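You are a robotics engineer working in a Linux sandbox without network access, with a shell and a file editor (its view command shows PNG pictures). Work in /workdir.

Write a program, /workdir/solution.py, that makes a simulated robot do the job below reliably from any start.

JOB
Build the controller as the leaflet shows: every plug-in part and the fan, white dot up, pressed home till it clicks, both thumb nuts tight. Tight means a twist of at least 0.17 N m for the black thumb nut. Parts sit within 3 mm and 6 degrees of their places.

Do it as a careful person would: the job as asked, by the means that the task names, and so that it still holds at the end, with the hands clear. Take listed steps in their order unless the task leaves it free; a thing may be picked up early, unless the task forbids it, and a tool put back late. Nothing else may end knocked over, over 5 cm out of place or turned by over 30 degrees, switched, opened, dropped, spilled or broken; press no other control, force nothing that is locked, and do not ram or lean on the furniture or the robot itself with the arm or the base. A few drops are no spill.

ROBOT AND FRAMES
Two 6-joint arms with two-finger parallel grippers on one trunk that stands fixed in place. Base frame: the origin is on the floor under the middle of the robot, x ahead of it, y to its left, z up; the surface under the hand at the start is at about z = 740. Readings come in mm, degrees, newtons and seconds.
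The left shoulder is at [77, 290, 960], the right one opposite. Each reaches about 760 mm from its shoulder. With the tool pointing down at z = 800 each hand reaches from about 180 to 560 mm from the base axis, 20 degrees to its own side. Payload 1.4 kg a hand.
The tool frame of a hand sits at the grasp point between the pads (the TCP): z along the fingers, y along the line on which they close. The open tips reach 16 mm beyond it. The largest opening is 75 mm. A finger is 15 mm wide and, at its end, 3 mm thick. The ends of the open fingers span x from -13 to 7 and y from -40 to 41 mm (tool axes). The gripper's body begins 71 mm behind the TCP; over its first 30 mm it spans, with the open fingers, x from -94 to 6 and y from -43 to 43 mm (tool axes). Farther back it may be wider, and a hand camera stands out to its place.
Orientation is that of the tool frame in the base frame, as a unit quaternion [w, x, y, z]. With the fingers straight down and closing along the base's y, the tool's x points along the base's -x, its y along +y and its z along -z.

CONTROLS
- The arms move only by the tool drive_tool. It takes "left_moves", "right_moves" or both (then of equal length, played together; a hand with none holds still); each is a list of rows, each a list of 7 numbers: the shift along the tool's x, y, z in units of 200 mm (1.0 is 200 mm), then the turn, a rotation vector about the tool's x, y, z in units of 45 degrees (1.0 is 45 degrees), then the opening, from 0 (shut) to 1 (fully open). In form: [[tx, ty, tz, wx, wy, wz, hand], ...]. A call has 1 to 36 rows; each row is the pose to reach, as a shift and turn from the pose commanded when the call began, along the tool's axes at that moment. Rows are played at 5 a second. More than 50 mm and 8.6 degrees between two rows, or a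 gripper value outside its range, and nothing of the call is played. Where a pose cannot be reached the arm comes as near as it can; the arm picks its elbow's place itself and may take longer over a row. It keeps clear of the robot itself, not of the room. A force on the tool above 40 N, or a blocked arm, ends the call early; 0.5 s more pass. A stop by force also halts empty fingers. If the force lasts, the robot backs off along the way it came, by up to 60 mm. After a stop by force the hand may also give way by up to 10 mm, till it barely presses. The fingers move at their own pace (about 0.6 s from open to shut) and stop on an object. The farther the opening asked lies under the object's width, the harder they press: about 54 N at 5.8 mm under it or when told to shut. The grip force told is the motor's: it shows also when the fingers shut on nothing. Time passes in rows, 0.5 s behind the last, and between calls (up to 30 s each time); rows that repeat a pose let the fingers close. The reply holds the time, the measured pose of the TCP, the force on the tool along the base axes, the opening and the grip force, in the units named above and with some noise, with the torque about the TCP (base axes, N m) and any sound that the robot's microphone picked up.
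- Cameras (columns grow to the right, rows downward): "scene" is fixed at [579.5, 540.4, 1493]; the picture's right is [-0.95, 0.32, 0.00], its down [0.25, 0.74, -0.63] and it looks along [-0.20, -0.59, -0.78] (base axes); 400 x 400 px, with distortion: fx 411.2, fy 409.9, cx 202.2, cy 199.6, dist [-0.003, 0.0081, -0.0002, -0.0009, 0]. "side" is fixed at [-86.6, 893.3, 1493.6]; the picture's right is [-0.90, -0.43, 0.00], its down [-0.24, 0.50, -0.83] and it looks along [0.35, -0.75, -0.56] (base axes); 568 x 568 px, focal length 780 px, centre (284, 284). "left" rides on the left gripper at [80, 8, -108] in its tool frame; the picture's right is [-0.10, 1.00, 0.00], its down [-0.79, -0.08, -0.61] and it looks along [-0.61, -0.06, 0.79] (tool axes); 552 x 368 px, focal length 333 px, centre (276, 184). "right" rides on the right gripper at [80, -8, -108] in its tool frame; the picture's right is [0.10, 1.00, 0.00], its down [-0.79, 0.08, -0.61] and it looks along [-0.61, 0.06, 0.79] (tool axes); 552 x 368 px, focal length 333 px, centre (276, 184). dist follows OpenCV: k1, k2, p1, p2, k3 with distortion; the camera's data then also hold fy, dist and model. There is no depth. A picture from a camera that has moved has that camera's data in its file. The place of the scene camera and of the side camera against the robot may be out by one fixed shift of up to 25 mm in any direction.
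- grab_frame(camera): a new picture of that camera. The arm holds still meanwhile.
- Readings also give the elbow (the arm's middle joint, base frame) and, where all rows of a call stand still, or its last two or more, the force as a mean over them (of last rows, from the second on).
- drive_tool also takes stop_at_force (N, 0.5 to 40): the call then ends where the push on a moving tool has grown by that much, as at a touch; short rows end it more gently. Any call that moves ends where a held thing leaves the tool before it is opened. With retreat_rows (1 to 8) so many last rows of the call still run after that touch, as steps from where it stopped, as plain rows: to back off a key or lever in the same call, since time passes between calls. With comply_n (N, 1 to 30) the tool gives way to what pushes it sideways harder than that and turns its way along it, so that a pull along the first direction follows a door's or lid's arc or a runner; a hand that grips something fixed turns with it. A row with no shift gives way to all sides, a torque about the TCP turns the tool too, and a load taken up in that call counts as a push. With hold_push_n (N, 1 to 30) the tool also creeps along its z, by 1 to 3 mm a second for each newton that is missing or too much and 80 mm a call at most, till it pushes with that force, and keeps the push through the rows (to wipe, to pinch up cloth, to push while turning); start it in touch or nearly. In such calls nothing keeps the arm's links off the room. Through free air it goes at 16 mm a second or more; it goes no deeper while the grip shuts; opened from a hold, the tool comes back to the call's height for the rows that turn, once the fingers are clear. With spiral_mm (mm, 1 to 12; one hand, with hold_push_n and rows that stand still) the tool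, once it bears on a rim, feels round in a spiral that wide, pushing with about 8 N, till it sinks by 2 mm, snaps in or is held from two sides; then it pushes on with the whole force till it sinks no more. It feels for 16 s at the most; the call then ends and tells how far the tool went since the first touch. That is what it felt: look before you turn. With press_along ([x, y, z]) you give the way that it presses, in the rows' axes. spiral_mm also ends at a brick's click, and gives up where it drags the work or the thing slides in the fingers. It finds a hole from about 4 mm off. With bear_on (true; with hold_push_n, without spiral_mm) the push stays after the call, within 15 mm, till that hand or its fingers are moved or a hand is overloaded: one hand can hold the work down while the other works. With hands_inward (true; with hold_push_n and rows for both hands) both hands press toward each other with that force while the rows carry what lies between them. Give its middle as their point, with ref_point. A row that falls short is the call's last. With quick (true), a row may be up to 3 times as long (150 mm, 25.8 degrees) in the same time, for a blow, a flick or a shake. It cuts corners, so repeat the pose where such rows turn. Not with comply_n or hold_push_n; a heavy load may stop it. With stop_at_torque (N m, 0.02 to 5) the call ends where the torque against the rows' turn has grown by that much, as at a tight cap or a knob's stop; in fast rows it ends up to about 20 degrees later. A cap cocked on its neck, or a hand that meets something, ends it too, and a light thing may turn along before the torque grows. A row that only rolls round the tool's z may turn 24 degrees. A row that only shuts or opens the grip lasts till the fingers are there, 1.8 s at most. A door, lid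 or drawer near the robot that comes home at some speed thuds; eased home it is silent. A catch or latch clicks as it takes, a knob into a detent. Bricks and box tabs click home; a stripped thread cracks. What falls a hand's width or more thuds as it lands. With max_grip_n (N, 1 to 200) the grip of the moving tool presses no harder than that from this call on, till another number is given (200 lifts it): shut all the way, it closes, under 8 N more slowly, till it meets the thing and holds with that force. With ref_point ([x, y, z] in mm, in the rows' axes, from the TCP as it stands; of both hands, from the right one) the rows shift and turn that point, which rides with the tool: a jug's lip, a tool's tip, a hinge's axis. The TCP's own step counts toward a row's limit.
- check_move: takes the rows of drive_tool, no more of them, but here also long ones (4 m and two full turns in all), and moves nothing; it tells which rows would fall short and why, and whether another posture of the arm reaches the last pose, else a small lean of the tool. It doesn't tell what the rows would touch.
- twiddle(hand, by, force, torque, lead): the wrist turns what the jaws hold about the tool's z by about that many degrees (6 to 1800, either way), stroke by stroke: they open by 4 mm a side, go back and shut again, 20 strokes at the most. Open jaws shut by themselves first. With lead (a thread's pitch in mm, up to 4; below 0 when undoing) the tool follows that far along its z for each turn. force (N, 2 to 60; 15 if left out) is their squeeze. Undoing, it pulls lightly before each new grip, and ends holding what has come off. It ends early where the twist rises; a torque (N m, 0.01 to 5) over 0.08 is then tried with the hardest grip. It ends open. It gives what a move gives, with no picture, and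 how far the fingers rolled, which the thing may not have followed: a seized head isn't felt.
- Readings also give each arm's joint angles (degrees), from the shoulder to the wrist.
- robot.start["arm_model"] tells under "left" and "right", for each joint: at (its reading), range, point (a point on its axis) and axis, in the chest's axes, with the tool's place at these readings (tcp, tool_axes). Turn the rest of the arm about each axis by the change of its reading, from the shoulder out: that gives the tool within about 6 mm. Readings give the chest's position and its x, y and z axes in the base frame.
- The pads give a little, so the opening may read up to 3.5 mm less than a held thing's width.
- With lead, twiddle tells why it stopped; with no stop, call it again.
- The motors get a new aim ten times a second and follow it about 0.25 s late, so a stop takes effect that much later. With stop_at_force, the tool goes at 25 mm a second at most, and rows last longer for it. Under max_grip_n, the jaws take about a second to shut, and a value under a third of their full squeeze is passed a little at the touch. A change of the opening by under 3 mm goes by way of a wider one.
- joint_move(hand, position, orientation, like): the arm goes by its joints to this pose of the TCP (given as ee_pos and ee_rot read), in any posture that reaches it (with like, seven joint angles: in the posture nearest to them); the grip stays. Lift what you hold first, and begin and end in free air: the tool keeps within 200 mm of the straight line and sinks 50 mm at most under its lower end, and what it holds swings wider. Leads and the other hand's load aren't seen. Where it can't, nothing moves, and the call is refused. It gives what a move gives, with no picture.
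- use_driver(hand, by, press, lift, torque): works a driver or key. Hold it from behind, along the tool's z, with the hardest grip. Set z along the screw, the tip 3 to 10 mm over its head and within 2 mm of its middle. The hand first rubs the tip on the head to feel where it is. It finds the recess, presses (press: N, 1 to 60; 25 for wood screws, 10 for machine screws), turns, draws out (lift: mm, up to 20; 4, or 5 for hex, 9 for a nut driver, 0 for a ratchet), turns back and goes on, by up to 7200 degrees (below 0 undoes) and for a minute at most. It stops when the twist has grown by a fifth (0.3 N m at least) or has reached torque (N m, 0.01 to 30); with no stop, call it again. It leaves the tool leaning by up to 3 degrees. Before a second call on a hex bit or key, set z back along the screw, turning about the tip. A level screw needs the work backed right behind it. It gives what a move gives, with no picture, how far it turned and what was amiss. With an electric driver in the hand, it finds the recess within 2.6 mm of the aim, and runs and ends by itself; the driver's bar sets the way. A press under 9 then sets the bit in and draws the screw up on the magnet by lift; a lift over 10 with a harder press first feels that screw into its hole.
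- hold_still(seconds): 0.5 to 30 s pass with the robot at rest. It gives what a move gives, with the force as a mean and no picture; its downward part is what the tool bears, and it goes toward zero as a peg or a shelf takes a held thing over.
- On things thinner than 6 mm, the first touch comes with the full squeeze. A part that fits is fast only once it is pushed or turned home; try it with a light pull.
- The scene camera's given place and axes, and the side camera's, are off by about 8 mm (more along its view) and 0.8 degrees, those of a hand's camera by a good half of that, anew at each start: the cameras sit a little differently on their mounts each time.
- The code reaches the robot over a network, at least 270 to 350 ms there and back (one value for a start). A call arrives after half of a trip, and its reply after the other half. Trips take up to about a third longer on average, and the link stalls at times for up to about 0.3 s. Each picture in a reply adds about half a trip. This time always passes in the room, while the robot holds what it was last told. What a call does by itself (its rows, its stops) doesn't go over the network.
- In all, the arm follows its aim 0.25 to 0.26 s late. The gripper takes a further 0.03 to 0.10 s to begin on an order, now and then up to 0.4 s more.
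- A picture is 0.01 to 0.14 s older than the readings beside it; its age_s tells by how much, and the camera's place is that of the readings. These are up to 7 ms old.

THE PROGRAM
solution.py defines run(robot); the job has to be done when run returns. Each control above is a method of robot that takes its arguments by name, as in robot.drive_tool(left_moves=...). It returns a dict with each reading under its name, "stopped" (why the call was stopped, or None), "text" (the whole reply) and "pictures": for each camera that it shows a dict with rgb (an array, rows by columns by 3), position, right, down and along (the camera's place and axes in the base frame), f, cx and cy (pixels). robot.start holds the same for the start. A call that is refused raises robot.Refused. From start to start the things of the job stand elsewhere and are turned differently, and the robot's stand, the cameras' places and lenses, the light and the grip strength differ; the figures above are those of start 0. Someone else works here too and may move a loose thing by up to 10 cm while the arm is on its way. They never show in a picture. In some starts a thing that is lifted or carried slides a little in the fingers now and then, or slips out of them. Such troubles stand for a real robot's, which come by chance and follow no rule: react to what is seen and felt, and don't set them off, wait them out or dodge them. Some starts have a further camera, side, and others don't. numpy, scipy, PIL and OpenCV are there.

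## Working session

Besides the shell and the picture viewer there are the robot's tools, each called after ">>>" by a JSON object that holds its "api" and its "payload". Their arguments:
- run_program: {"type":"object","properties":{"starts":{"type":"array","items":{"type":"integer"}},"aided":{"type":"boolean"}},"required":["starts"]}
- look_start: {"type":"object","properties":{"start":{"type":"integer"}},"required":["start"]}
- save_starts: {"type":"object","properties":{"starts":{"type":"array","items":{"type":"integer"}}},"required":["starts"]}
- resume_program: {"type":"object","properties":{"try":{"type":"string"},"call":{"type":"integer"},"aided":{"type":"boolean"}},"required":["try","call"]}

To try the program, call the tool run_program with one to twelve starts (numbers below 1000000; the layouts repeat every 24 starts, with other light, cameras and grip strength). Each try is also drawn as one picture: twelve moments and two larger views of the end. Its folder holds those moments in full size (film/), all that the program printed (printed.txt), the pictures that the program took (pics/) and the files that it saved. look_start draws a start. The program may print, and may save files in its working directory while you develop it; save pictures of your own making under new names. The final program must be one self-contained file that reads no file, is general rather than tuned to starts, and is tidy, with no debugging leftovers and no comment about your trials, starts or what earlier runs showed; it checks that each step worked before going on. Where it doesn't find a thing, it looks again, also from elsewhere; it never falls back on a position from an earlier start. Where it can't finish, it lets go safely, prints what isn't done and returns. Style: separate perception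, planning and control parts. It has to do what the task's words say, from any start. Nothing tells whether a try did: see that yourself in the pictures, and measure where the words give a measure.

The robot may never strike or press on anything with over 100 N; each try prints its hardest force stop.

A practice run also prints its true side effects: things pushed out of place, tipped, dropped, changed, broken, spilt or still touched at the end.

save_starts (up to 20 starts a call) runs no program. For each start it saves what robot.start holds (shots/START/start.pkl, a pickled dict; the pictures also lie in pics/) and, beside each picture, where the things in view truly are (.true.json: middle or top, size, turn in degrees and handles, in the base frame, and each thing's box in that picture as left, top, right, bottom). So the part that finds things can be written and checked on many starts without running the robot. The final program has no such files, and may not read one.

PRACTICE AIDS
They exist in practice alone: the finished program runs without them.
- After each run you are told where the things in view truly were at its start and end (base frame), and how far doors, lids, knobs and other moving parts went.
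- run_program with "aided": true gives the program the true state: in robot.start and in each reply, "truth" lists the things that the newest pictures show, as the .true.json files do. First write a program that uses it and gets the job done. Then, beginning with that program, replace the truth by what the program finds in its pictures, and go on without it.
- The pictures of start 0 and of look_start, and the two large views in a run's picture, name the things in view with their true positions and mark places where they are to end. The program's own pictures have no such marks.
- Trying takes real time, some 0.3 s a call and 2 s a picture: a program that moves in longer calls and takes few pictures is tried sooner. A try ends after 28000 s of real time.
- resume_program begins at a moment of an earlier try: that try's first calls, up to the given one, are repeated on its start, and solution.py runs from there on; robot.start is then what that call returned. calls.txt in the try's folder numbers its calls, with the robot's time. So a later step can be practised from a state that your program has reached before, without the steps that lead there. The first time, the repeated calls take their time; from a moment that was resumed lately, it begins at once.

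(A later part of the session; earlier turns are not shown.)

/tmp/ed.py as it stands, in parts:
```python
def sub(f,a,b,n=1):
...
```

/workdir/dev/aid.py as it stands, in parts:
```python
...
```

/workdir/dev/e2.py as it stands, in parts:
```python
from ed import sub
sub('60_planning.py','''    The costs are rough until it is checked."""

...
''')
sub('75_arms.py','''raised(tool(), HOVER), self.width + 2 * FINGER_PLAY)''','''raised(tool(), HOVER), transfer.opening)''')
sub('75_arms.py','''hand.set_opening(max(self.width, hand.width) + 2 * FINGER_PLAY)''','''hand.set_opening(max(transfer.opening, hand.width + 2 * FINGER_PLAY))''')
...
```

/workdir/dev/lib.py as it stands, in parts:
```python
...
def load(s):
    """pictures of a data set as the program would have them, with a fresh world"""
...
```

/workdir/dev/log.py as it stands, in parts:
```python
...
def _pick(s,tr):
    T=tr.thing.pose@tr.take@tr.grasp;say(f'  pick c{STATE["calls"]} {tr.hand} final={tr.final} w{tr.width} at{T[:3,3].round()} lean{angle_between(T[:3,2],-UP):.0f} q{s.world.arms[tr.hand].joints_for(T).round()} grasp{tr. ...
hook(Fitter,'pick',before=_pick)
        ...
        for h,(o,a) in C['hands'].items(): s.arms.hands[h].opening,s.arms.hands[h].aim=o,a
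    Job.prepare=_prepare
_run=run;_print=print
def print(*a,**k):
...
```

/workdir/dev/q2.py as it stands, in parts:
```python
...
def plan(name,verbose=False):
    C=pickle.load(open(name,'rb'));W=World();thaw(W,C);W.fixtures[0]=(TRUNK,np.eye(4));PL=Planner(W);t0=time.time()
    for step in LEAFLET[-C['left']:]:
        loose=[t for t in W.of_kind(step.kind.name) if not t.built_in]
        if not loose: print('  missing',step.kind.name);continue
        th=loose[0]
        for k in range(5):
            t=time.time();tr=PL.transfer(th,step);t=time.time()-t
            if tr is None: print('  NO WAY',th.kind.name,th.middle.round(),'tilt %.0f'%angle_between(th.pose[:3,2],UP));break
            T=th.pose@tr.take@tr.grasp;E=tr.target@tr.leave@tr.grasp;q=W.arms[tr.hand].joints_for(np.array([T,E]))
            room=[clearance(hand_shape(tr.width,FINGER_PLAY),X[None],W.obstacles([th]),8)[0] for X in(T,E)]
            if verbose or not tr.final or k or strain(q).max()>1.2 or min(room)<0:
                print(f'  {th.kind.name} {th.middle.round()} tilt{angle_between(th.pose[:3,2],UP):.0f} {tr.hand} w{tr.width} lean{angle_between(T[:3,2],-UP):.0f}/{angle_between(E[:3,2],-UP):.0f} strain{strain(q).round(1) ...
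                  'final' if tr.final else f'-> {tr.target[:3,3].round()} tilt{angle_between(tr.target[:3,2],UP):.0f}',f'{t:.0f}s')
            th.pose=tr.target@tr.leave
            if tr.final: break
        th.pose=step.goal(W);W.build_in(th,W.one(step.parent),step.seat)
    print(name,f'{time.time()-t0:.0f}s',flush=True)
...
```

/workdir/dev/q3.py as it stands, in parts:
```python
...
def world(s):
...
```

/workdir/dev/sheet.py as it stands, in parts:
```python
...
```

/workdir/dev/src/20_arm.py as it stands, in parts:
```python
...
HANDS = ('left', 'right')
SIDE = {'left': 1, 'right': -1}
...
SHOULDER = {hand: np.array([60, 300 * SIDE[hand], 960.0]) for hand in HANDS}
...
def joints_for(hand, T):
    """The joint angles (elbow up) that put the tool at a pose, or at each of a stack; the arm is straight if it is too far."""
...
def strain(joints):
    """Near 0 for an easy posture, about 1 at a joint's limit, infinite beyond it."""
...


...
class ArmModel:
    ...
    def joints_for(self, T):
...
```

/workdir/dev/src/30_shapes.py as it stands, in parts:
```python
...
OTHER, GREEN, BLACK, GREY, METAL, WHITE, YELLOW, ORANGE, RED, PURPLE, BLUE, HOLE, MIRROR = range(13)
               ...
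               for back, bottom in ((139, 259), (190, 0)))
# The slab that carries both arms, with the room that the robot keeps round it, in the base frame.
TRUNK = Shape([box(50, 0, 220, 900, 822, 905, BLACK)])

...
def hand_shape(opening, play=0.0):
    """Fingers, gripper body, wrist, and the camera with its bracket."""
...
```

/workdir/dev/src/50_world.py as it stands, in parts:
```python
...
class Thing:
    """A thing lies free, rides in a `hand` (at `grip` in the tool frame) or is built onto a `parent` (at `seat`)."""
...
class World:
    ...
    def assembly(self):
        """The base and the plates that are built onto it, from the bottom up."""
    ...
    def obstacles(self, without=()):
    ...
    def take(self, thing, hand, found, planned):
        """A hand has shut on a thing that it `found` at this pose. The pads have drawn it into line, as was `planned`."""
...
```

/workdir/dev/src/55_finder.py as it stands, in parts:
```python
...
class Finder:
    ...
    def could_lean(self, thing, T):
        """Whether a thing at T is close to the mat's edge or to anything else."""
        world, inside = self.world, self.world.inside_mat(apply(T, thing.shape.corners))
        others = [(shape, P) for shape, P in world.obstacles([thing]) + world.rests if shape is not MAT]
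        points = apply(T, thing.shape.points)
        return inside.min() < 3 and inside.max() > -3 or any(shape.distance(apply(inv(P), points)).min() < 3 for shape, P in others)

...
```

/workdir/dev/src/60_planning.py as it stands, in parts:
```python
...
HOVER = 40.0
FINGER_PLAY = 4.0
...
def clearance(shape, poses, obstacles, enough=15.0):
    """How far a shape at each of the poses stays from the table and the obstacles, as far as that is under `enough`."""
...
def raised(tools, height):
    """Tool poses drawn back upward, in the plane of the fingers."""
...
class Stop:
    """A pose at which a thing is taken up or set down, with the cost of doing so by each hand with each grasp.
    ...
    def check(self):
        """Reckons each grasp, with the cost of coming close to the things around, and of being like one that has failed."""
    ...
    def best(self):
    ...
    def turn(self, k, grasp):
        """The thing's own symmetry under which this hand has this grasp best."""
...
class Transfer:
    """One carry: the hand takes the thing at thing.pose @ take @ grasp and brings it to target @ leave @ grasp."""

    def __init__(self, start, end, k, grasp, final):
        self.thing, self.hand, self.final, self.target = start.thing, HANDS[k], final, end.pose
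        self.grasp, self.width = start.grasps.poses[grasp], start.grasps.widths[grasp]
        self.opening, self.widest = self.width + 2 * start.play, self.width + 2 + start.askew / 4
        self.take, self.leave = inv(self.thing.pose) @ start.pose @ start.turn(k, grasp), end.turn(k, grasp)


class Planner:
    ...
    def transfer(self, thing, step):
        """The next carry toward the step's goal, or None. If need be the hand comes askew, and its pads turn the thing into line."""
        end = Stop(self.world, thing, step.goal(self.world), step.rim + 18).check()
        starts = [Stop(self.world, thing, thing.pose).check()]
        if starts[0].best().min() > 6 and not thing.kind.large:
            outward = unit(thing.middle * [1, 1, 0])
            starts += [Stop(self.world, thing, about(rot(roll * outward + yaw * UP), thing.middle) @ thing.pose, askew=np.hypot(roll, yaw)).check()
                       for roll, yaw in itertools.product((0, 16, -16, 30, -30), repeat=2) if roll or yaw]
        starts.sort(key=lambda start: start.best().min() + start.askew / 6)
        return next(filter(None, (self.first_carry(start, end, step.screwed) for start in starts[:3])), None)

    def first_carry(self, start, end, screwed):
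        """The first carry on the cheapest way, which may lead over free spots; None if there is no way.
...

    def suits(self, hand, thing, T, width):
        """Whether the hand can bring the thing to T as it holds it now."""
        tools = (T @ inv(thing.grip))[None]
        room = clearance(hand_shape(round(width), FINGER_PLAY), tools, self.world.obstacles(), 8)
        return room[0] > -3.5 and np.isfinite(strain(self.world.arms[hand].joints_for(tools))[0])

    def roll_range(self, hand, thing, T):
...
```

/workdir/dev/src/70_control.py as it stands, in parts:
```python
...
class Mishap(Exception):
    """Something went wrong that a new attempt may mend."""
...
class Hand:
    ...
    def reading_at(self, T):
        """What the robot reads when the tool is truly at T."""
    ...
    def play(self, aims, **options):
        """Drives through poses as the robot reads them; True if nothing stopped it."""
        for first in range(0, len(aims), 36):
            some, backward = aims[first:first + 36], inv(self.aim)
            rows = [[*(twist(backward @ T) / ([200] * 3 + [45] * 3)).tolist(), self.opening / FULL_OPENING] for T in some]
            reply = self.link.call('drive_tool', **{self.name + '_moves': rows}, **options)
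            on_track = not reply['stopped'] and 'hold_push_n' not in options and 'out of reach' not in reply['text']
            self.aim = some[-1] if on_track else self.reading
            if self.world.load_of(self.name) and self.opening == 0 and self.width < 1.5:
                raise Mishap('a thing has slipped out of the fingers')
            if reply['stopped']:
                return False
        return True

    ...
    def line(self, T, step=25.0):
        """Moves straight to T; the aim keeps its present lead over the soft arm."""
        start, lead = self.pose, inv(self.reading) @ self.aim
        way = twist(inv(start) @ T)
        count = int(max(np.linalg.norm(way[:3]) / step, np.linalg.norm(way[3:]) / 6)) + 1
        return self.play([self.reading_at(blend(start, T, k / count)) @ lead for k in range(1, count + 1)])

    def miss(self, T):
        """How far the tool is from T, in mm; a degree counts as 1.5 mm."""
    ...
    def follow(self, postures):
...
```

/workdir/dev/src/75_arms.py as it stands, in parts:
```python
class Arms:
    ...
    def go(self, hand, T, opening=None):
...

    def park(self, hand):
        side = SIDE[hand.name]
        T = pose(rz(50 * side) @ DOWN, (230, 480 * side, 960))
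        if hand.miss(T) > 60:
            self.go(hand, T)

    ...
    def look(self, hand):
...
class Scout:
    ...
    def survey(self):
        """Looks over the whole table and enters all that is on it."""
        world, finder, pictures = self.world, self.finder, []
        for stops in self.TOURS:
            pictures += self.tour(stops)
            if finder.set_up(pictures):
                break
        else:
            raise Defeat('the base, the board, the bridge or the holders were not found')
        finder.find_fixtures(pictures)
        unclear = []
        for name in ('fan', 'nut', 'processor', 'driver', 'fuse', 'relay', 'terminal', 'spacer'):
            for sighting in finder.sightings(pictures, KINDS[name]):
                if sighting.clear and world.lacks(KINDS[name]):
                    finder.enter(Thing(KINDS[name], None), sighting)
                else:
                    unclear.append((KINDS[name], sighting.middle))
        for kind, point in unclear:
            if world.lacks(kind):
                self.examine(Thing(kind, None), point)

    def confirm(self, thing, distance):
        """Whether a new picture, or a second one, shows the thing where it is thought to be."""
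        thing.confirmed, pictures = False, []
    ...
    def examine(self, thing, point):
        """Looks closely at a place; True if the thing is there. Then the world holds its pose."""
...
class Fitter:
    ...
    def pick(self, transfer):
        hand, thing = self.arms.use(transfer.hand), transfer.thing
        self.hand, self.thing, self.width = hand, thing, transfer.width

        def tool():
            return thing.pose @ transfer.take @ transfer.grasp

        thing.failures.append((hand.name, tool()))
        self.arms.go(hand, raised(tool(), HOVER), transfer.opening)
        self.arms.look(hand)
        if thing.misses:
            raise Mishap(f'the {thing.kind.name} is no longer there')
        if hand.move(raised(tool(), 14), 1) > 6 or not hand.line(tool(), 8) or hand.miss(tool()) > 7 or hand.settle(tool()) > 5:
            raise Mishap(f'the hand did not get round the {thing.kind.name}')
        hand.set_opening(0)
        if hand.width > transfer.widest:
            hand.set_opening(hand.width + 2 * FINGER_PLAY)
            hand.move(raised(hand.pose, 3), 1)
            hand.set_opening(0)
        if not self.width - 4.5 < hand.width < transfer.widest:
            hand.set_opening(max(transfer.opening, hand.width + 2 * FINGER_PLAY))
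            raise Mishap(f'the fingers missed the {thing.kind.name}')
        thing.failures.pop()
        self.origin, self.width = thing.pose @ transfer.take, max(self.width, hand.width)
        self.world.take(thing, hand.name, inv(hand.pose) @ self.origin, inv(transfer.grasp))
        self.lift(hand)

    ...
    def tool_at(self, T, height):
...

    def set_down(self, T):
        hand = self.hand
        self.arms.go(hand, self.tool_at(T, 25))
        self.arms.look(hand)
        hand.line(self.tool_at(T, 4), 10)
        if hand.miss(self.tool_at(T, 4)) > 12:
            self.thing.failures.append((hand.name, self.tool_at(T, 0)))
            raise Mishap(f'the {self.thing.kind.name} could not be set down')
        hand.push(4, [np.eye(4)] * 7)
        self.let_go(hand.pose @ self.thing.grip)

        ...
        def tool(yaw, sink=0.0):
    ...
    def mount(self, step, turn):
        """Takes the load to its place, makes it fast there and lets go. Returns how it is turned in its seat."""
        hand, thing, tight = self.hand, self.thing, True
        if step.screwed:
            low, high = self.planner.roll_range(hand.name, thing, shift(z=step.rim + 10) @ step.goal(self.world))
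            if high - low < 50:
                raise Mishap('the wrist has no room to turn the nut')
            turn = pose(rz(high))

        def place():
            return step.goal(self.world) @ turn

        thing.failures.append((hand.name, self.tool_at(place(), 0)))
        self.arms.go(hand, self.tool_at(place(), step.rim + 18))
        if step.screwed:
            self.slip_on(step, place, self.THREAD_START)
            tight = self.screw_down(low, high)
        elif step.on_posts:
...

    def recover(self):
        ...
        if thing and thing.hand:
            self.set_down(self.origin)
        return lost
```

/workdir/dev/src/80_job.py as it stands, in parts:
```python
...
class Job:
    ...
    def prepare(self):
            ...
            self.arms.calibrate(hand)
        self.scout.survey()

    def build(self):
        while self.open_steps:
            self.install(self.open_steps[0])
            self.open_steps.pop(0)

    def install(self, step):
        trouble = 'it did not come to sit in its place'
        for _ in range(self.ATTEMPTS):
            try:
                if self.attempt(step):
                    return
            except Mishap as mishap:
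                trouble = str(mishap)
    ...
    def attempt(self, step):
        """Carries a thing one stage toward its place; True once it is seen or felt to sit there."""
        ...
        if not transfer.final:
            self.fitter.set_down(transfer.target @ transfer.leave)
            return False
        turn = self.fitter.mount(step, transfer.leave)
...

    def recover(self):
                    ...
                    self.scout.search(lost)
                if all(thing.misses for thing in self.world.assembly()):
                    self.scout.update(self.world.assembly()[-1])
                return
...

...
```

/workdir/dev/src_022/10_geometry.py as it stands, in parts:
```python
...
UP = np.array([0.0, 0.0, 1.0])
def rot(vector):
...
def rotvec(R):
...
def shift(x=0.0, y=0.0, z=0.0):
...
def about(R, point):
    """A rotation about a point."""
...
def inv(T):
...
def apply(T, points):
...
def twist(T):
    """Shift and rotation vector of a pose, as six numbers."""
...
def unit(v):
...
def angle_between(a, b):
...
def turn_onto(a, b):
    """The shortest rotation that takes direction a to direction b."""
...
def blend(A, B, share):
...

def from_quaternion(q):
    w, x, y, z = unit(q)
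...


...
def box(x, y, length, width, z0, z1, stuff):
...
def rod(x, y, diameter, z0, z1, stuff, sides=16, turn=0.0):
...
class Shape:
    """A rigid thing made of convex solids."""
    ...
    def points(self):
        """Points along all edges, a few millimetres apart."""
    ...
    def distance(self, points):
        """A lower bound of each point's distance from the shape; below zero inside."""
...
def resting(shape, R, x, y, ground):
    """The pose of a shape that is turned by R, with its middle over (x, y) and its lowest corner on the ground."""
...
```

```bash
cd /workdir/dev; cat > u1.py <<'EOF'
from lib import *
D=pickle.load(open('/workdir/runs/025_start0/probe.pkl','rb'))
import collections
print(collections.Counter(re.sub(r'[\d.-]+','',x[2])[:70] for x in D).most_common(8))
B=[]
for name,way,r in D:
    m=re.findall(r"row (\d+): ([^;]*); short by ([\d.]+) mm and ([\d.]+)",r)
    if not m: B.append((name,way[-1],0));continue
    k,why,mm,deg=m[0];k=int(k)-1
    if 'body' not in why: print(why);continue
    if k<6: print('early',k,joints_for(name,way[k]).round());B.append((name,way[k],2));continue
    B.append((name,shift(min(float(mm),8),0,0)@way[k],1))
pickle.dump(B,open('bound.pkl','wb'))
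slab=Shape([box(50,0,220,900,822,905,BLACK)]);H=hand_shape(20)
for name,T,hit in sorted(B,key=lambda b:SIDE[b[0]]*b[1][1,3]):
    if hit!=1: continue
    P=apply(T,H.points);d=slab.distance(P);k=d.argmin()
    s=SIDE[name];rad=np.hypot(P[:,0]-60,P[:,1]-300*s);kk=np.where((P[:,2]>880)&(P[:,2]<1040),rad,999).argmin()
    if d[k]>3: print(name[0],T[:3,3].round(),joints_for(name,T).round(),'slab %.0f'%d[k],P[k].round(),'col %.0f'%rad[kk],P[kk].round(),H.points[kk].round())
print(sum(b[2]==1 for b in B),len(B))
EOF
timeout 100 python3 u1.py | cut -c1-190
```

```text
[('every row is in reach', 242), ("left hand would fall short: row  (row : the arm would meet the robot's", 17), ('left hand would fall short: row , , , , ,  (row : the arm would meet t', 16
r [318.  98. 762.] [ 66.  67.  55.  64. 131.  71.] slab 8 [167. 113. 814.] col 451 [293.  86. 882.] [ -49.  -50. -101.]
l [178. -17. 800.] [ 52.  37. 108.  39.  62.  41.] slab 8 [137.  49. 913.] col 254 [131.  57. 935.] [ 106.   23. -118.]
l [177.  -7. 863.] [ 54.  12. 124.  33.  75.  75.] slab 3 [163.  38. 906.] col 256 [164.  66. 948.] [   8.   50. -101.]
l [324.  -5. 801.] [ 61.  30. 117.  13. 133.  60.] slab 4 [164.  -1. 820.] col 322 [206.  13. 971.] [ -44.   35. -200.]
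l [171.  18. 790.] [ 48.  41. 108.  45.  60.  33.] slab 4 [148.  81. 909.] col 229 [145.  88. 932.] [ 106.   23. -118.]
l [181.  36. 843.] [ 45.  23. 119.  46.  65.  57.] slab 6 [166.  41. 831.] col 239 [183.  95. 895.] [  8.  50. -60.]
l [183. 131. 859.] [ 36.  10. 128.  65.  82. 109.] slab 5 [165. 129. 854.] col 145 [187. 229. 934.] [-96.  50. -60.]
l [184. 191. 832.] [ 40.  29. 119.  63.  88.  -2.] slab 6 [166. 188. 826.] col 136 [164. 213. 988.] [ 106.   -3. -118.]
l [190. 199. 908.] [ 42. -24. 139.  54.  91. -10.] slab 11 [170. 195. 916.] col 35 [  89.  281. 1002.] [ 106.  -23. -118.]
l [186. 199. 842.] [  9.  17. 134.  58.  75.  60.] slab 7 [167. 200. 839.] col 133 [175. 234. 911.] [  8.  50. -60.]
l [175. 246. 947.] [ 56. -41. 140.  67. 111.  -8.] slab 23 [170. 247. 928.] col 11 [  71.  299. 1037.] [  75.  -23. -124.]
l [271. 249. 903.] [ 37. -24. 147.  33. 125.  17.] slab 14 [137. 228. 919.] col 64 [117. 270. 943.] [ 106.   23. -118.]
l [181. 275. 824.] [ 14.  30. 127.  61.  93.   6.] slab 7 [167. 264. 818.] col 110 [168. 279. 984.] [ 106.   18. -118.]
l [222. 277. 912.] [ 27. -35. 146.  50. 106. -13.] slab 30 [185. 257. 935.] col 28 [ 84. 315. 985.] [ 106.  -23. -118.]
l [184. 284. 865.] [ 20.   7. 134.  62.  92. -28.] slab 6 [166. 282. 859.] col 89 [ 146.  324. 1016.] [ 106.  -23. -118.]
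r [ 183. -294.  854.] [ 21.   7. 137.  61.  92. -51.] slab 5 [ 165. -298.  850.] col 103 [ 159. -274.  926.] [  8.  50. -60.]
l [208. 307. 822.] [  3.   4. 142.  42.  97.   6.] slab 24 [132. 267. 929.] col 58 [118. 300. 955.] [ 106.   13. -118.]
r [ 231. -313.  907.] [-12. -29. 142.  50.  78. -17.] slab 46 [ 206. -290.  948.] col 35 [  90. -318.  985.] [ 106.   23. -118.]
l [196. 337. 948.] [-46. -32. 138.  66.  67.   8.] slab 27 [187. 338. 932.] col 16 [  71.  287. 1036.] [ 106.   23. -118.]
l [182. 341. 849.] [-21.  -3. 141.  58. 102.  67.] slab 5 [165. 336. 842.] col 99 [154. 329. 922.] [  8.  50. -60.]
l [249. 360. 875.] [-39. -14. 144.  38.  62. -11.] slab 20 [122. 364. 925.] col 60 [116. 323. 956.] [ 106.  -23. -118.]
l [164. 376. 935.] [-14. -27. 136.  69. 115.  31.] slab 11 [165. 372. 916.] col 31 [  88.  287. 1015.] [  94.   23. -103.]
r [ 175. -401.  795.] [-35.  22. 134.  44.  90. -19.] slab 8 [ 168. -423.  814.] col 96 [ 118. -376.  943.] [ 106.   23. -118.]
l [257. 479. 766.] [-22.  18. 157. -24. 127.  16.] slab 10 [170. 353. 818.] col 174 [224. 359. 926.] [ -19.   25. -200.]
138 380
```

```bash
cd /workdir/dev; cat ed.py; cp -r src src_024; cat > /tmp/e.py <<'EOF'
from ed import sub
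# A
sub('10_geometry.py','''def from_quaternion(q):''','''def steps_to(A, B, length, angle):
    """Poses on the straight way from A to B, no farther apart than that."""
    way = twist(inv(A) @ B)
    count = int(max(np.linalg.norm(way[:3]) / length, np.linalg.norm(way[3:]) / angle)) + 1
    return [blend(A, B, k / count) for k in range(1, count)] + [B]


def from_quaternion(q):''')
sub('70_control.py','''        for first in range(0, len(aims), 36):
''','''        aims = [T for A, B in zip([self.aim, *aims], aims) for T in steps_to(A, B, 48, 8.4)]
        for first in range(0, len(aims), 36):
''')
sub('70_control.py','''        start, lead = self.pose, inv(self.reading) @ self.aim
        way = twist(inv(start) @ T)
        count = int(max(np.linalg.norm(way[:3]) / step, np.linalg.norm(way[3:]) / 6)) + 1
        return self.play([self.reading_at(blend(start, T, k / count)) @ lead for k in range(1, count + 1)])
''','''        lead = inv(self.reading) @ self.aim
        return self.play([self.reading_at(P) @ lead for P in steps_to(self.pose, T, step, 6)])
''')
# B
sub('60_planning.py','''    """One carry: the hand takes the thing at thing.pose @ take @ grasp and brings it to target @ leave @ grasp."""

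    def __init__(self, start, end, k, grasp, final):
        self.thing, self.hand, self.final, self.target = start.thing, HANDS[k], final, end.pose
        self.grasp, self.width = start.grasps.poses[grasp], start.grasps.widths[grasp]
        self.opening, self.widest = self.width + 2 * start.play, self.width + 2 + start.askew / 4
        self.take, self.leave = inv(self.thing.pose) @ start.pose @ start.turn(k, grasp), end.turn(k, grasp)
''','''    """One carry: the tool takes the thing at thing.pose @ approach and brings it to target @ leave @ grasp.

    `take` and `leave` are the thing's own symmetries under which the grasp is meant."""

    def __init__(self, start, end, k, grasp, final):
        self.thing, self.hand, self.final, self.target = start.thing, HANDS[k], final, end.pose
        self.grasp, self.width = start.grasps.poses[grasp], start.grasps.widths[grasp]
        self.opening, self.widest = self.width + 2 * start.play, self.width + (2 if final else 3.5) + start.askew / 4
        self.take, self.leave = start.turn(k, grasp), end.turn(k, grasp)
        self.approach = inv(self.thing.pose) @ start.pose @ self.take @ self.grasp
''')
sub('60_planning.py','''        starts = [Stop(self.world, thing, thing.pose).check()]
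        if starts[0].best().min() > 6 and not thing.kind.large:
            outward = unit(thing.middle * [1, 1, 0])
            starts += [Stop(self.world, thing, about(rot(roll * outward + yaw * UP), thing.middle) @ thing.pose, askew=np.hypot(roll, yaw)).check()
                       for roll, yaw in itertools.product((0, 16, -16, 30, -30), repeat=2) if roll or yaw]
        starts.sort(key=lambda start: start.best().min() + start.askew / 6)
        return next(filter(None, (self.first_carry(start, end, step.screwed) for start in starts[:3])), None)
''','''        level, outward = self.levelling(thing), unit(thing.middle * [1, 1, 0])

        def turned(R):
            return Stop(self.world, thing, about(R, thing.middle) @ thing.pose, askew=np.linalg.norm(rotvec(R))).check()

        starts = [turned(level)]
        if starts[0].best().min() > 6 and not thing.kind.large:
            starts += [turned(rot(roll * outward + yaw * UP) @ level)
                       for roll, yaw in itertools.product((0, 16, -16, 30, -30), repeat=2) if roll or yaw]
        starts.sort(key=lambda start: start.best().min() + start.askew / 6)
        return next(filter(None, (self.first_carry(start, end, step.screwed) for start in starts[:3])), None)

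    @staticmethod
    def levelling(thing):
        """The turn that would lay a thing flat on the side that it roughly rests on. Setting it down anew would not do that."""
        frames = (thing.pose @ thing.kind.symmetries)[:, :3, :3]
        side = max([*frames[:, :, 0], *-frames[:, :, 0], *frames[:, :, 1], *-frames[:, :, 1], -frames[0, :, 2]], key=lambda normal: normal[2])
        return turn_onto(side, UP) if angle_between(side, UP) < 20 else np.eye(3)
''')
sub('60_planning.py','''    def suits(self, hand, thing, T, width):
        """Whether the hand can bring the thing to T as it holds it now."""
        tools = (T @ inv(thing.grip))[None]
        room = clearance(hand_shape(round(width), FINGER_PLAY), tools, self.world.obstacles(), 8)
        return room[0] > -3.5 and np.isfinite(strain(self.world.arms[hand].joints_for(tools))[0])
''','''    def suits(self, hand, thing, T, width, room=-3.5):
        """Whether the hand can bring the thing to T as it holds it now."""
        tools = (T @ inv(thing.grip))[None]
        clear = clearance(hand_shape(round(width), FINGER_PLAY), tools, self.world.obstacles(), 8)[0] > room
        return clear and np.isfinite(strain(self.world.arms[hand].joints_for(tools))[0])

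    def landing(self, hand, thing, T, tool, width):
        """The pose nearest to T at which the hand can set the thing down as it holds it now; at worst it is turned like `tool`."""
        middle, ground = apply(T, thing.shape.middle), apply(T, thing.shape.corners)[:, 2].min()
        poses = [resting(thing.shape, blend(T, tool @ thing.grip, share)[:3, :3], *middle[:2], ground) for share in np.linspace(0, 1, 5)]
        return next((P for P in poses if self.suits(hand, thing, P, width, -0.5)), poses[-1])
''')
sub('75_arms.py','''            return thing.pose @ transfer.take @ transfer.grasp
''','''            return thing.pose @ transfer.approach
''')
sub('75_arms.py','''        self.origin, self.width = thing.pose @ transfer.take, max(self.width, hand.width)
        self.world.take(thing, hand.name, inv(hand.pose) @ self.origin, inv(transfer.grasp))
''','''        self.origin, self.width = (thing.pose @ transfer.take, hand.pose), max(self.width, hand.width)
        self.world.take(thing, hand.name, inv(hand.pose) @ thing.pose @ transfer.take, inv(transfer.grasp))
''')
sub('75_arms.py','''    def set_down(self, T):
        hand = self.hand
        self.arms.go(hand, self.tool_at(T, 25))
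        self.arms.look(hand)
        hand.line(self.tool_at(T, 4), 10)
        if hand.miss(self.tool_at(T, 4)) > 12:
''','''    def set_down(self, place, tool):
        """Sets the load down as nearly at the place as can be; `tool` is a pose there that the hand is known to reach."""
        hand = self.hand
        self.arms.reach(hand, self.tool_at(self.planner.landing(hand.name, self.thing, place, tool, self.width), 25))
        self.arms.look(hand)
        T = self.planner.landing(hand.name, self.thing, place, tool, self.width)
        hand.line(self.tool_at(T, 4), 10)
        if hand.miss(self.tool_at(T, 4)) > 12:
''')
sub('75_arms.py','''            self.set_down(self.origin)''','''            self.set_down(*self.origin)''')
sub('80_job.py','''            self.fitter.set_down(transfer.target @ transfer.leave)
''','''            self.fitter.set_down(transfer.target @ transfer.leave, transfer.target @ transfer.leave @ transfer.grasp)
''')
# C
sub('55_finder.py','''return inside.min() < 3 and inside.max() > -3 or any(shape.distance(apply(inv(P), points)).min() < 3 for shape, P in others)''',
'''return inside.min() < 12 and inside.max() > -12 or any(shape.distance(apply(inv(P), points)).min() < 6 for shape, P in others)''')
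# D
sub('30_shapes.py','''# The slab that carries both arms, with the room that the robot keeps round it, in the base frame.
TRUNK = Shape([box(50, 0, 220, 900, 822, 905, BLACK)])''','''# The slab that carries both arms, and the shoulders, with the room that the robot keeps round them, in the base frame.
TRUNK = Shape([box(50, 0, 234, 900, 814, 914, BLACK)] + [rod(*SHOULDER[hand][:2], 130, 900, 1040, BLACK) for hand in HANDS])''')
sub('75_arms.py','''    def park(self, hand):''','''    def reach(self, hand, T, opening=None):
        """Goes to a pose from which straight moves are to follow."""
        self.go(hand, T, opening)
        if hand.miss(T) > 30:
            raise Mishap('a hand did not get where it was sent')

    def park(self, hand):''')
sub('75_arms.py','''        self.arms.go(hand, raised(tool(), HOVER), transfer.opening)''','''        self.arms.reach(hand, raised(tool(), HOVER), transfer.opening)''')
sub('75_arms.py','''        self.arms.go(hand, self.tool_at(place(), step.rim + 18))''','''        self.arms.reach(hand, self.tool_at(place(), step.rim + 18))''')
EOF
python3 /tmp/e.py 2>&1 || (cp /tmp/e.py ./e_tmp.py; python3 e_tmp.py; rm e_tmp.py)
sed -i 's/tr.thing.pose@tr.take@tr.grasp/tr.thing.pose@tr.approach/' log.py; sed -i 's/th.pose@tr.take@tr.grasp/th.pose@tr.approach/' q2.py; diff -r src src_024 | grep -c '^[<>]'
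```

```text
def sub(f,a,b,n=1):
    f='/workdir/dev/src/'+f if not f.startswith('/') else f
    s=open(f).read();assert s.count(a)==n,(f,a,s.count(a));open(f,'w').write(s.replace(a,b))
84
```

```bash
cd /workdir/dev; cat > e_tmp.py <<'EOF'
from ed import sub
sub('80_job.py','''        self.scout.survey()

    def build(self):
        while self.open_steps:
            self.install(self.open_steps[0])
            self.open_steps.pop(0)

    def install(self, step):
        trouble = 'it did not come to sit in its place'
        for _ in range(self.ATTEMPTS):
            try:
                if self.attempt(step):
                    return
''','''        self.persist(self.scout.survey)

    def build(self):
        while self.open_steps:
            self.persist(functools.partial(self.attempt, self.open_steps[0]))
            self.open_steps.pop(0)

    def persist(self, action):
        """Repeats an action till it tells that it has worked, and makes good after each mishap."""
        trouble = 'a thing did not come to sit in its place'
        for _ in range(self.ATTEMPTS):
            try:
                if action():
                    return
''')
sub('80_job.py','''                if all(thing.misses for thing in self.world.assembly()):
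''','''                if self.world.assembly() and all(thing.misses for thing in self.world.assembly()):
''')
sub('75_arms.py','''                self.examine(Thing(kind, None), point)

''','''                self.examine(Thing(kind, None), point)
        return True

''')
EOF
python3 e_tmp.py; rm e_tmp.py; sed -i 's/Job.prepare=_prepare/Job.prepare=_prepare/' log.py
ls /workdir/runs/024_start66/state*.pkl | sed 's/.*state//' | sort -n | tr '\n' ' '; grep -nE "^==|pick|enter" /workdir/runs/024_start66/log.txt | sed -n 15,70p | cut -c1-200
```

```text
26.pkl 53.pkl 74.pkl 100.pkl 128.pkl 155.pkl 173.pkl 192.pkl 212.pkl 232.pkl 257.pkl 285.pkl 310.pkl 332.pkl 356.pkl 375.pkl 393.pkl 412.pkl 434.pkl 454.pkl 471.pkl 490.pkl 510.pkl 568.pkl 591.pkl 618.pkl 642.pkl 715.pkl 872.pkl 30:  pick c28 right final=True w26.0 at[ 509. -123.  782.] lean10 q[21. 58. 62. 50. 92. 23.] grasp[10.   7.5 23.4] open8
43:== processor c53 t114 cpu31
47:  enter processor [635. 190. 749.] m1.70  [err [ 7.1 -8.  -0.2] y-2 t0/0]
48:  pick c58 left final=False w52.0 at[630. 191. 760.] lean30 q[10. 65. 58. 29. 91.  3.] grasp[ 0.  -5.2 19.9] open8 to[400. 400. 740.] tilt0
54:== processor c74 t154 cpu35
58:  enter processor [399. 401. 749.] m1.50  [err [ 9.1 -2.7 -0.2] y-1 t0/0]
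59:  pick c78 left final=True w17.6 at[398. 401. 770.] lean5 q[-17.  37. 106.  34.  88. -15.] grasp[-0.9  0.  29.6] open8
67:== driver c100 t195 cpu37
71:  enter driver [358.  65. 759.] m1.74  [err [ 3.5 -4.8 -0.3] y-2 t0/0]
72:  pick c105 left final=True w18.3 at[358.  65. 777.] lean0 q[ 31.  40. 100.  42.  89.  66.] grasp[ 0.   0.  28.1] open8
80:== driver c128 t251 cpu43
84:  enter driver [321. 147. 759.] m1.78  [err [ 4.5 -4.5 -0.3] y-1 t0/0]
85:  pick c132 left final=True w13.7 at[321. 147. 777.] lean0 q[ 22.  27. 123.  32.  89.  67.] grasp[ 0.  -0.  28.1] open8
94:== driver c155 t291 cpu47
98:  enter driver [600.  43. 747.] m1.75  [err [ 1.6 -8.4 -3. ] y-2 t179/180]
99:  pick c159 left final=False w8.0 at[599.  52. 764.] lean49 q[ 15.  78.  35.  47.  43. -62.] grasp[ 0.  -9.6 -6.9] open8 to[370. 190. 760.] tilt90
104:== driver c173 t328 cpu53
108:  enter driver [599.  41. 750.] m1.71  [err [ 4.1 -9.3  0. ] y-0 t179/180]
109:  pick c177 left final=False w8.0 at[598.  50. 767.] lean49 q[ 15.  77.  36.  47.  43. -62.] grasp[ 0.  -9.6 -6.9] open8 to[370. 190. 760.] tilt90
114:== driver c192 t361 cpu59
118:  enter driver [597.  42. 748.] m1.80  [err [ 4.1 -7.5 -1.6] y-1 t179/180]
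119:  pick c196 left final=False w8.0 at[596.  52. 765.] lean49 q[ 15.  74.  42.  42.  44. -61.] grasp[ 0.  -9.6 -6.9] open8 to[370. 190. 760.] tilt90
125:== driver c212 t403 cpu64
129:  enter driver [371. 176. 760.] m1.40  [err [ 5.5 -3.   0.3] y-1 t97/100]
130:  pick c217 left final=False w13.7 at[371. 158. 776.] lean37 q[ 41.  58.  82.  68. 115. -43.] grasp[ 0.  18.2 25.8] open8 to[360.  70. 749.] tilt0
137:== driver c232 t451 cpu70
141:  enter driver [363.  71. 759.] m1.76  [err [ 3.6 -4.1 -0.2] y-1 t0/0]
142:  pick c236 left final=True w13.7 at[361.  70. 778.] lean5 q[ 33.  38. 102.  39.  93.  63.] grasp[ 0.   1.5 28.7] open8
150:== fuse c257 t496 cpu75
154:  enter fuse [210. -71. 750.] m1.51  [err [ 1.4 -3.  -0.3] y-1 t0/0]
155:  pick c262 right final=True w19.0 at[211. -68. 768.] lean15 q[ 61.  40. 107.  47.  90.  -9.] grasp[ 0.  -3.4 28.5] open8
164:== relay c285 t543 cpu79
168:  enter relay [561. 167. 760.] m1.56  [err [ 5.2 -7.6  0.1] y0 t0/0]
169:  pick c290 left final=True w15.5 at[554. 167. 778.] lean25 q[15. 51. 79. 27. 98. 19.] grasp[-7.2  0.  29.2] open8
177:== terminal c310 t587 cpu82
181:  enter terminal [507. 188. 754.] m1.73  [err [ 6.2 -6.  -0.8] y-0 t90/90]
182:  pick c314 left final=False w16.0 at[503. 188. 772.] lean20 q[14. 44. 93. 26. 95. 17.] grasp[ 0.  17.9  6.2] open8 to[360. 251. 746.] tilt90
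188:== terminal c332 t625 cpu87
192:  enter terminal [476.  36. 760.] m1.89  [err [ 3.  -6.9 -0.1] y-1 t0/0]
193:  pick c336 left final=True w12.3 at[472.  37. 778.] lean15 q[31. 54. 72. 42. 95. 25.] grasp[-3.7  0.  28.6] open8
201:== terminal c356 t666 cpu91
205:  enter terminal [361. 242. 746.] m1.51  [err [ 6.2 -5.3 -0.4] y-2 t98/90]
206:  pick c360 left final=False w16.0 at[361. 238. 761.] lean3 q[ 19.  31. 121.  31.  91. -71.] grasp[ 0.  15.4 12.7] open8 to[360. 251. 746.] tilt90
212:== terminal c375 t699 cpu97
216:  enter terminal [360. 239. 746.] m1.50  [err [ 6.5 -4.8 -0.5] y-2 t98/90]
217:  pick c379 left final=False w16.0 at[361. 235. 761.] lean3 q[ 20.  31. 121.  31.  91. -72.] grasp[ 0.  15.4 12.7] open8 to[360. 251. 746.] tilt90
223:== terminal c393 t730 cpu102
227:  enter terminal [361. 239. 745.] m1.51  [err [ 6.2 -5.8 -0.7] y-2 t97/90]
228:  pick c397 left final=False w16.0 at[361. 235. 760.] lean2 q[ 20.  31. 121.  31.  90. -71.] grasp[ 0.  15.4 12.7] open8 to[360. 251. 746.] tilt90
234:== terminal c412 t761 cpu107
238:  enter terminal [360. 240. 746.] m1.51  [err [ 5.9 -5.1 -0.5] y-2 t97/90]
239:  pick c416 left final=False w16.0 at[360. 236. 761.] lean2 q[ 20.  31. 122.  31.  91. -72.] grasp[ 0.  15.4 12.7] open8 to[360. 251. 746.] tilt90
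245:== terminal c434 t795 cpu113
249:  enter terminal [360. 240. 745.] m1.54  [err [ 6.4 -5.  -0.6] y-2 t97/90]
250:  pick c438 left final=False w16.0 at[361. 236. 760.] lean3 q[ 20.  31. 121.  31.  91. -72.] grasp[ 0.  15.4 12.7] open8 to[360. 251. 746.] tilt90
256:== terminal c454 t827 cpu118
```

```bash
cd /workdir/dev; first(){ ls $1/state*.pkl | sed 's/.*state//;s/.pkl//' | sort -n | head -1 | sed "s#.*#$1/state&.pkl#"; }
A=""; for d in /workdir/runs/024_start*; do A="$A $(first $d)"; done; B=""; for d in /workdir/runs/022_start*; do B="$B $(first $d)"; done
(timeout 560 python3 q2.py /workdir/runs/024_start66/state356.pkl $A > /tmp/qa.txt 2>&1 &  timeout 560 python3 q2.py $B > /tmp/qb.txt 2>&1; wait); cut -c1-170 /tmp/qa.txt /tmp/qb.txt
```

```text
  terminal [361. 242. 746.] tilt89 right w16.0 lean50/40 strain[0.1 0.1] room[4.2 6. ] -> [ 490. -340.  749.] tilt0 2s
  terminal [ 490. -340.  760.] tilt0 right w12.3 lean5/5 strain[0.  0.1] room[8.  5.1] final 1s
  nut [ 215. -214.  746.] tilt0 right w23.7 lean25/25 strain[0.1 0. ] room[5.  6.1] -> [ 410. -260.  749.] tilt0 14s
  nut [ 410. -260.  756.] tilt0 right w23.7 lean0/0 strain[0.  0.1] room[4.2 3.8] final 8s
/workdir/runs/024_start66/state356.pkl 45s
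  driver [318. 119. 747.] tilt94 left w22.0 lean5/5 strain[0. 0.] room[3.1 5.1] -> [447. 393. 748.] tilt90 6s
  driver [440. 400. 748.] tilt90 left w18.3 lean50/40 strain[0.1 0.1] room[4.4 5.4] -> [330. 100. 740.] tilt0 3s
  driver [330. 100. 750.] tilt0 right w13.7 lean5/5 strain[0.1 0. ] room[6.9 5.8] final 2s
/workdir/runs/024_start60/state26.pkl 49s
/workdir/runs/024_start61/state26.pkl 33s
/workdir/runs/024_start62/state35.pkl 31s
  processor [611. 223. 749.] tilt0 left w52.0 lean20/20 strain[0.2 0.1] room[3.4 3.3] -> [410. 400. 740.] tilt0 3s
  processor [410. 400. 749.] tilt0 left w17.6 lean0/0 strain[0.  0.2] room[8.  5.8] final 0s
  driver [207.  90. 750.] tilt0 left w18.3 lean25/25 strain[0.2 0. ] room[0.6 8. ] -> [350.  70. 749.] tilt0 4s
  driver [350.  70. 759.] tilt0 right w13.7 lean0/0 strain[0.1 0. ] room[8.  5.7] final 2s
/workdir/runs/024_start63/state31.pkl 45s
  processor [699. 165. 749.] tilt0 left w17.6 lean42/55 strain[0.4 0.1] room[3.2 6.6] -> [470. 400. 740.] tilt0 2s
  processor [470. 400. 749.] tilt0 left w17.6 lean15/15 strain[0.  0.2] room[8.  4.4] final 1s
/workdir/runs/024_start64/state26.pkl 39s
/workdir/runs/024_start65/state30.pkl 35s
  processor [635. 191. 749.] tilt0 left w52.0 lean30/30 strain[0.1 0.1] room[2.8 2.8] -> [400. 400. 740.] tilt0 2s
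  processor [400. 400. 749.] tilt0 left w17.6 lean5/5 strain[0.  0.1] room[8. 6.] final 0s
  driver [603.  43. 748.] tilt180 left w8.0 lean50/40 strain[0.5 0.1] room[4.1 5.6] -> [370. 190. 760.] tilt90 6s
  driver [370. 180. 760.] tilt90 left w13.7 lean35/55 strain[0.1 0.2] room[3.4 5.5] -> [360.  70. 749.] tilt0 6s
  driver [360.  70. 759.] tilt0 left w18.3 lean5/5 strain[0.  0.1] room[8.  5.2] final 1s
  terminal [508. 188. 755.] tilt93 left w16.0 lean15/15 strain[0.  0.1] room[2.5 7.3] -> [360. 251. 746.] tilt90 8s
  terminal [360. 240. 746.] tilt90 right w16.0 lean50/40 strain[0.1 0.1] room[4.2 6.1] -> [ 490. -340.  749.] tilt0 4s
  terminal [ 490. -340.  760.] tilt0 right w16.0 lean0/0 strain[0. 0.] room[8.  5.1] final 1s
  nut [ 213. -214.  747.] tilt0 right w23.7 lean25/25 strain[0.1 0. ] room[3.9 6.4] -> [ 410. -260.  749.] tilt0 15s
  nut [ 410. -260.  756.] tilt0 right w23.7 lean0/0 strain[0.  0.1] room[4.6 3.8] final 8s
/workdir/runs/024_start66/state26.pkl 80s
  processor [711. 184. 752.] tilt102 left w52.0 lean51/35 strain[0.2 0. ] room[3.2 1.4] -> [440. 290. 740.] tilt0 6s
  processor [440. 290. 749.] tilt0 left w17.6 lean15/15 strain[0.  0.2] room[8.  4.4] final 1s
/workdir/runs/024_start67/state33.pkl 37s
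  processor [354. 179. 749.] tilt0 left w17.6 lean10/10 strain[0.  0.1] room[6.5 8. ] -> [330.   0. 740.] tilt0 2s
  processor [330.   0. 749.] tilt0 left w17.6 lean15/15 strain[0.  0.1] room[8.  4.4] final 1s
  nut [ 640. -311.  756.] tilt0 right w23.7 lean30/30 strain[0.1 0. ] room[6.6 5.9] -> [330. -10. 740.] tilt0 18s
  nut [330. -10. 747.] tilt0 right w23.7 lean0/0 strain[0.  0.1] room[3.8 3.8] final 7s
  nut [ 470. -172.  756.] tilt0 right w23.7 lean0/0 strain[0. 0.] room[7.5 6.8] -> [330. -10. 740.] tilt0 18s
  nut [330. -10. 747.] tilt0 left w23.7 lean0/0 strain[0.  0.1] room[3.8 3.8] final 8s
/workdir/runs/024_start68/state26.pkl 74s
  driver [378. 206. 758.] tilt180 left w22.0 lean40/50 strain[0.  0.2] room[6.6 6. ] -> [410. 380. 748.] tilt90 6s
  driver [410. 390. 748.] tilt90 left w18.3 lean35/55 strain[0.1 0.1] room[5.5 6.5] -> [490. 400. 740.] tilt0 2s
  driver [490. 400. 750.] tilt0 left w18.3 lean20/20 strain[0.  0.1] room[8.  5.2] final 1s
  terminal [447. 103. 758.] tilt47 left w16.0 lean7/40 strain[0.1 0.1] room[4. 8.] -> [350.  30. 749.] tilt0 5s
  terminal [350.  30. 760.] tilt0 right w12.3 lean0/0 strain[0. 0.] room[8.  5.1] final 2s
/workdir/runs/024_start69/state30.pkl 45s
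/workdir/runs/024_start70/state26.pkl 20s
/workdir/runs/022_start48/state26.pkl 35s
/workdir/runs/022_start49/state35.pkl 38s
  NO WAY processor [638. 101. 754.] tilt 20
/workdir/runs/022_start50/state33.pkl 30s
  processor [255. 204. 750.] tilt1 left w17.6 lean14/15 strain[0.1 0.1] room[8. 8.] -> [350. 300. 740.] tilt0 2s
  processor [350. 300. 749.] tilt0 left w17.6 lean0/0 strain[0.1 0.1] room[8.  5.8] final 1s
  terminal [195. 289. 751.] tilt0 left w16.0 lean28/30 strain[0.3 0. ] room[3.5 7.7] -> [370. 290. 740.] tilt0 7s
  terminal [370. 290. 751.] tilt0 left w12.3 lean5/5 strain[0.1 0.1] room[8.  5.1] final 1s
/workdir/runs/022_start51/state55.pkl 42s
/workdir/runs/022_start52/state26.pkl 28s
/workdir/runs/022_start53/state26.pkl 29s
  processor [322. 241. 749.] tilt0 left w52.0 lean10/10 strain[0. 0.] room[4.1 4.1] -> [410. 400. 740.] tilt0 7s
  processor [410. 400. 749.] tilt0 left w17.6 lean15/15 strain[0.  0.2] room[8.  4.4] final 1s
  nut [ 311. -271.  747.] tilt0 right w23.7 lean0/0 strain[0.1 0. ] room[6.8 6.8] -> [330. -10. 740.] tilt0 12s
  nut [330. -10. 747.] tilt0 left w23.7 lean0/0 strain[0.  0.1] room[3.8 3.8] final 9s
/workdir/runs/022_start54/state26.pkl 50s
  nut [ 361. -228.  747.] tilt180 right w23.7 lean35/55 strain[0.1 0. ] room[2.3 4. ] -> [325. 235. 752.] tilt90 50s
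  nut [330. 240. 752.] tilt90 left w23.7 lean35/55 strain[0.1 0.1] room[6.7 2.9] -> [330. -80. 740.] tilt0 17s
  nut [330. -80. 747.] tilt0 left w23.7 lean5/5 strain[0.1 0.2] room[6.4 6.1] final 7s
/workdir/runs/022_start55/state26.pkl 98s
  processor [627. 139. 758.] tilt0 left w17.6 lean30/30 strain[1.4 0. ] room[1.9 8. ] -> [330. 170. 740.] tilt0 5s
  processor [330. 170. 749.] tilt0 right w17.6 lean25/25 strain[0.1 0.1] room[8.  2.2] final 1s
  NO WAY driver [715.  34. 749.] tilt 180
  fuse [418. 228. 743.] tilt93 left w19.0 lean35/55 strain[0.  0.2] room[1.9 3.8] -> [330. -60. 740.] tilt0 6s
  fuse [330. -60. 750.] tilt0 right w6.0 lean5/5 strain[0. 0.] room[8.  3.7] final 1s
  nut [ 713. -366.  747.] tilt0 right w23.7 lean50/50 strain[0.2 0.1] room[5. 5.] -> [410. 230. 740.] tilt0 17s
  nut [410. 230. 747.] tilt0 left w23.7 lean15/15 strain[0.  0.1] room[5.6 5.6] final 5s
/workdir/runs/022_start56/state26.pkl 60s
  processor [579. 225. 758.] tilt0 left w17.6 lean20/20 strain[0.1 0.1] room[4.2 8. ] -> [420. 280. 740.] tilt0 2s
  processor [420. 280. 749.] tilt0 left w17.6 lean15/15 strain[0.2 0. ] room[8.  4.4] final 1s
/workdir/runs/022_start57/state26.pkl 36s
  terminal [662. 124. 748.] tilt95 left w16.0 lean40/40 strain[0.2 0.1] room[6.4 5. ] -> [410. 359. 746.] tilt90 7s
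  terminal [410. 370. 746.] tilt90 left w16.0 lean35/55 strain[0.  0.1] room[4.2 6.3] -> [360.  10. 749.] tilt0 2s
  terminal [360.  10. 760.] tilt0 right w12.3 lean0/0 strain[0.1 0. ] room[8.  5.1] final 1s
/workdir/runs/022_start58/state26.pkl 43s
  processor [645. 328. 749.] tilt0 left w17.6 lean35/35 strain[0.1 0.1] room[8. 8.] -> [ 470. -140.  749.] tilt0 2s
  processor [ 470. -140.  758.] tilt0 right w17.6 lean25/25 strain[0.  0.1] room[8.  2.2] final 1s
/workdir/runs/022_start59/state26.pkl 37s
```

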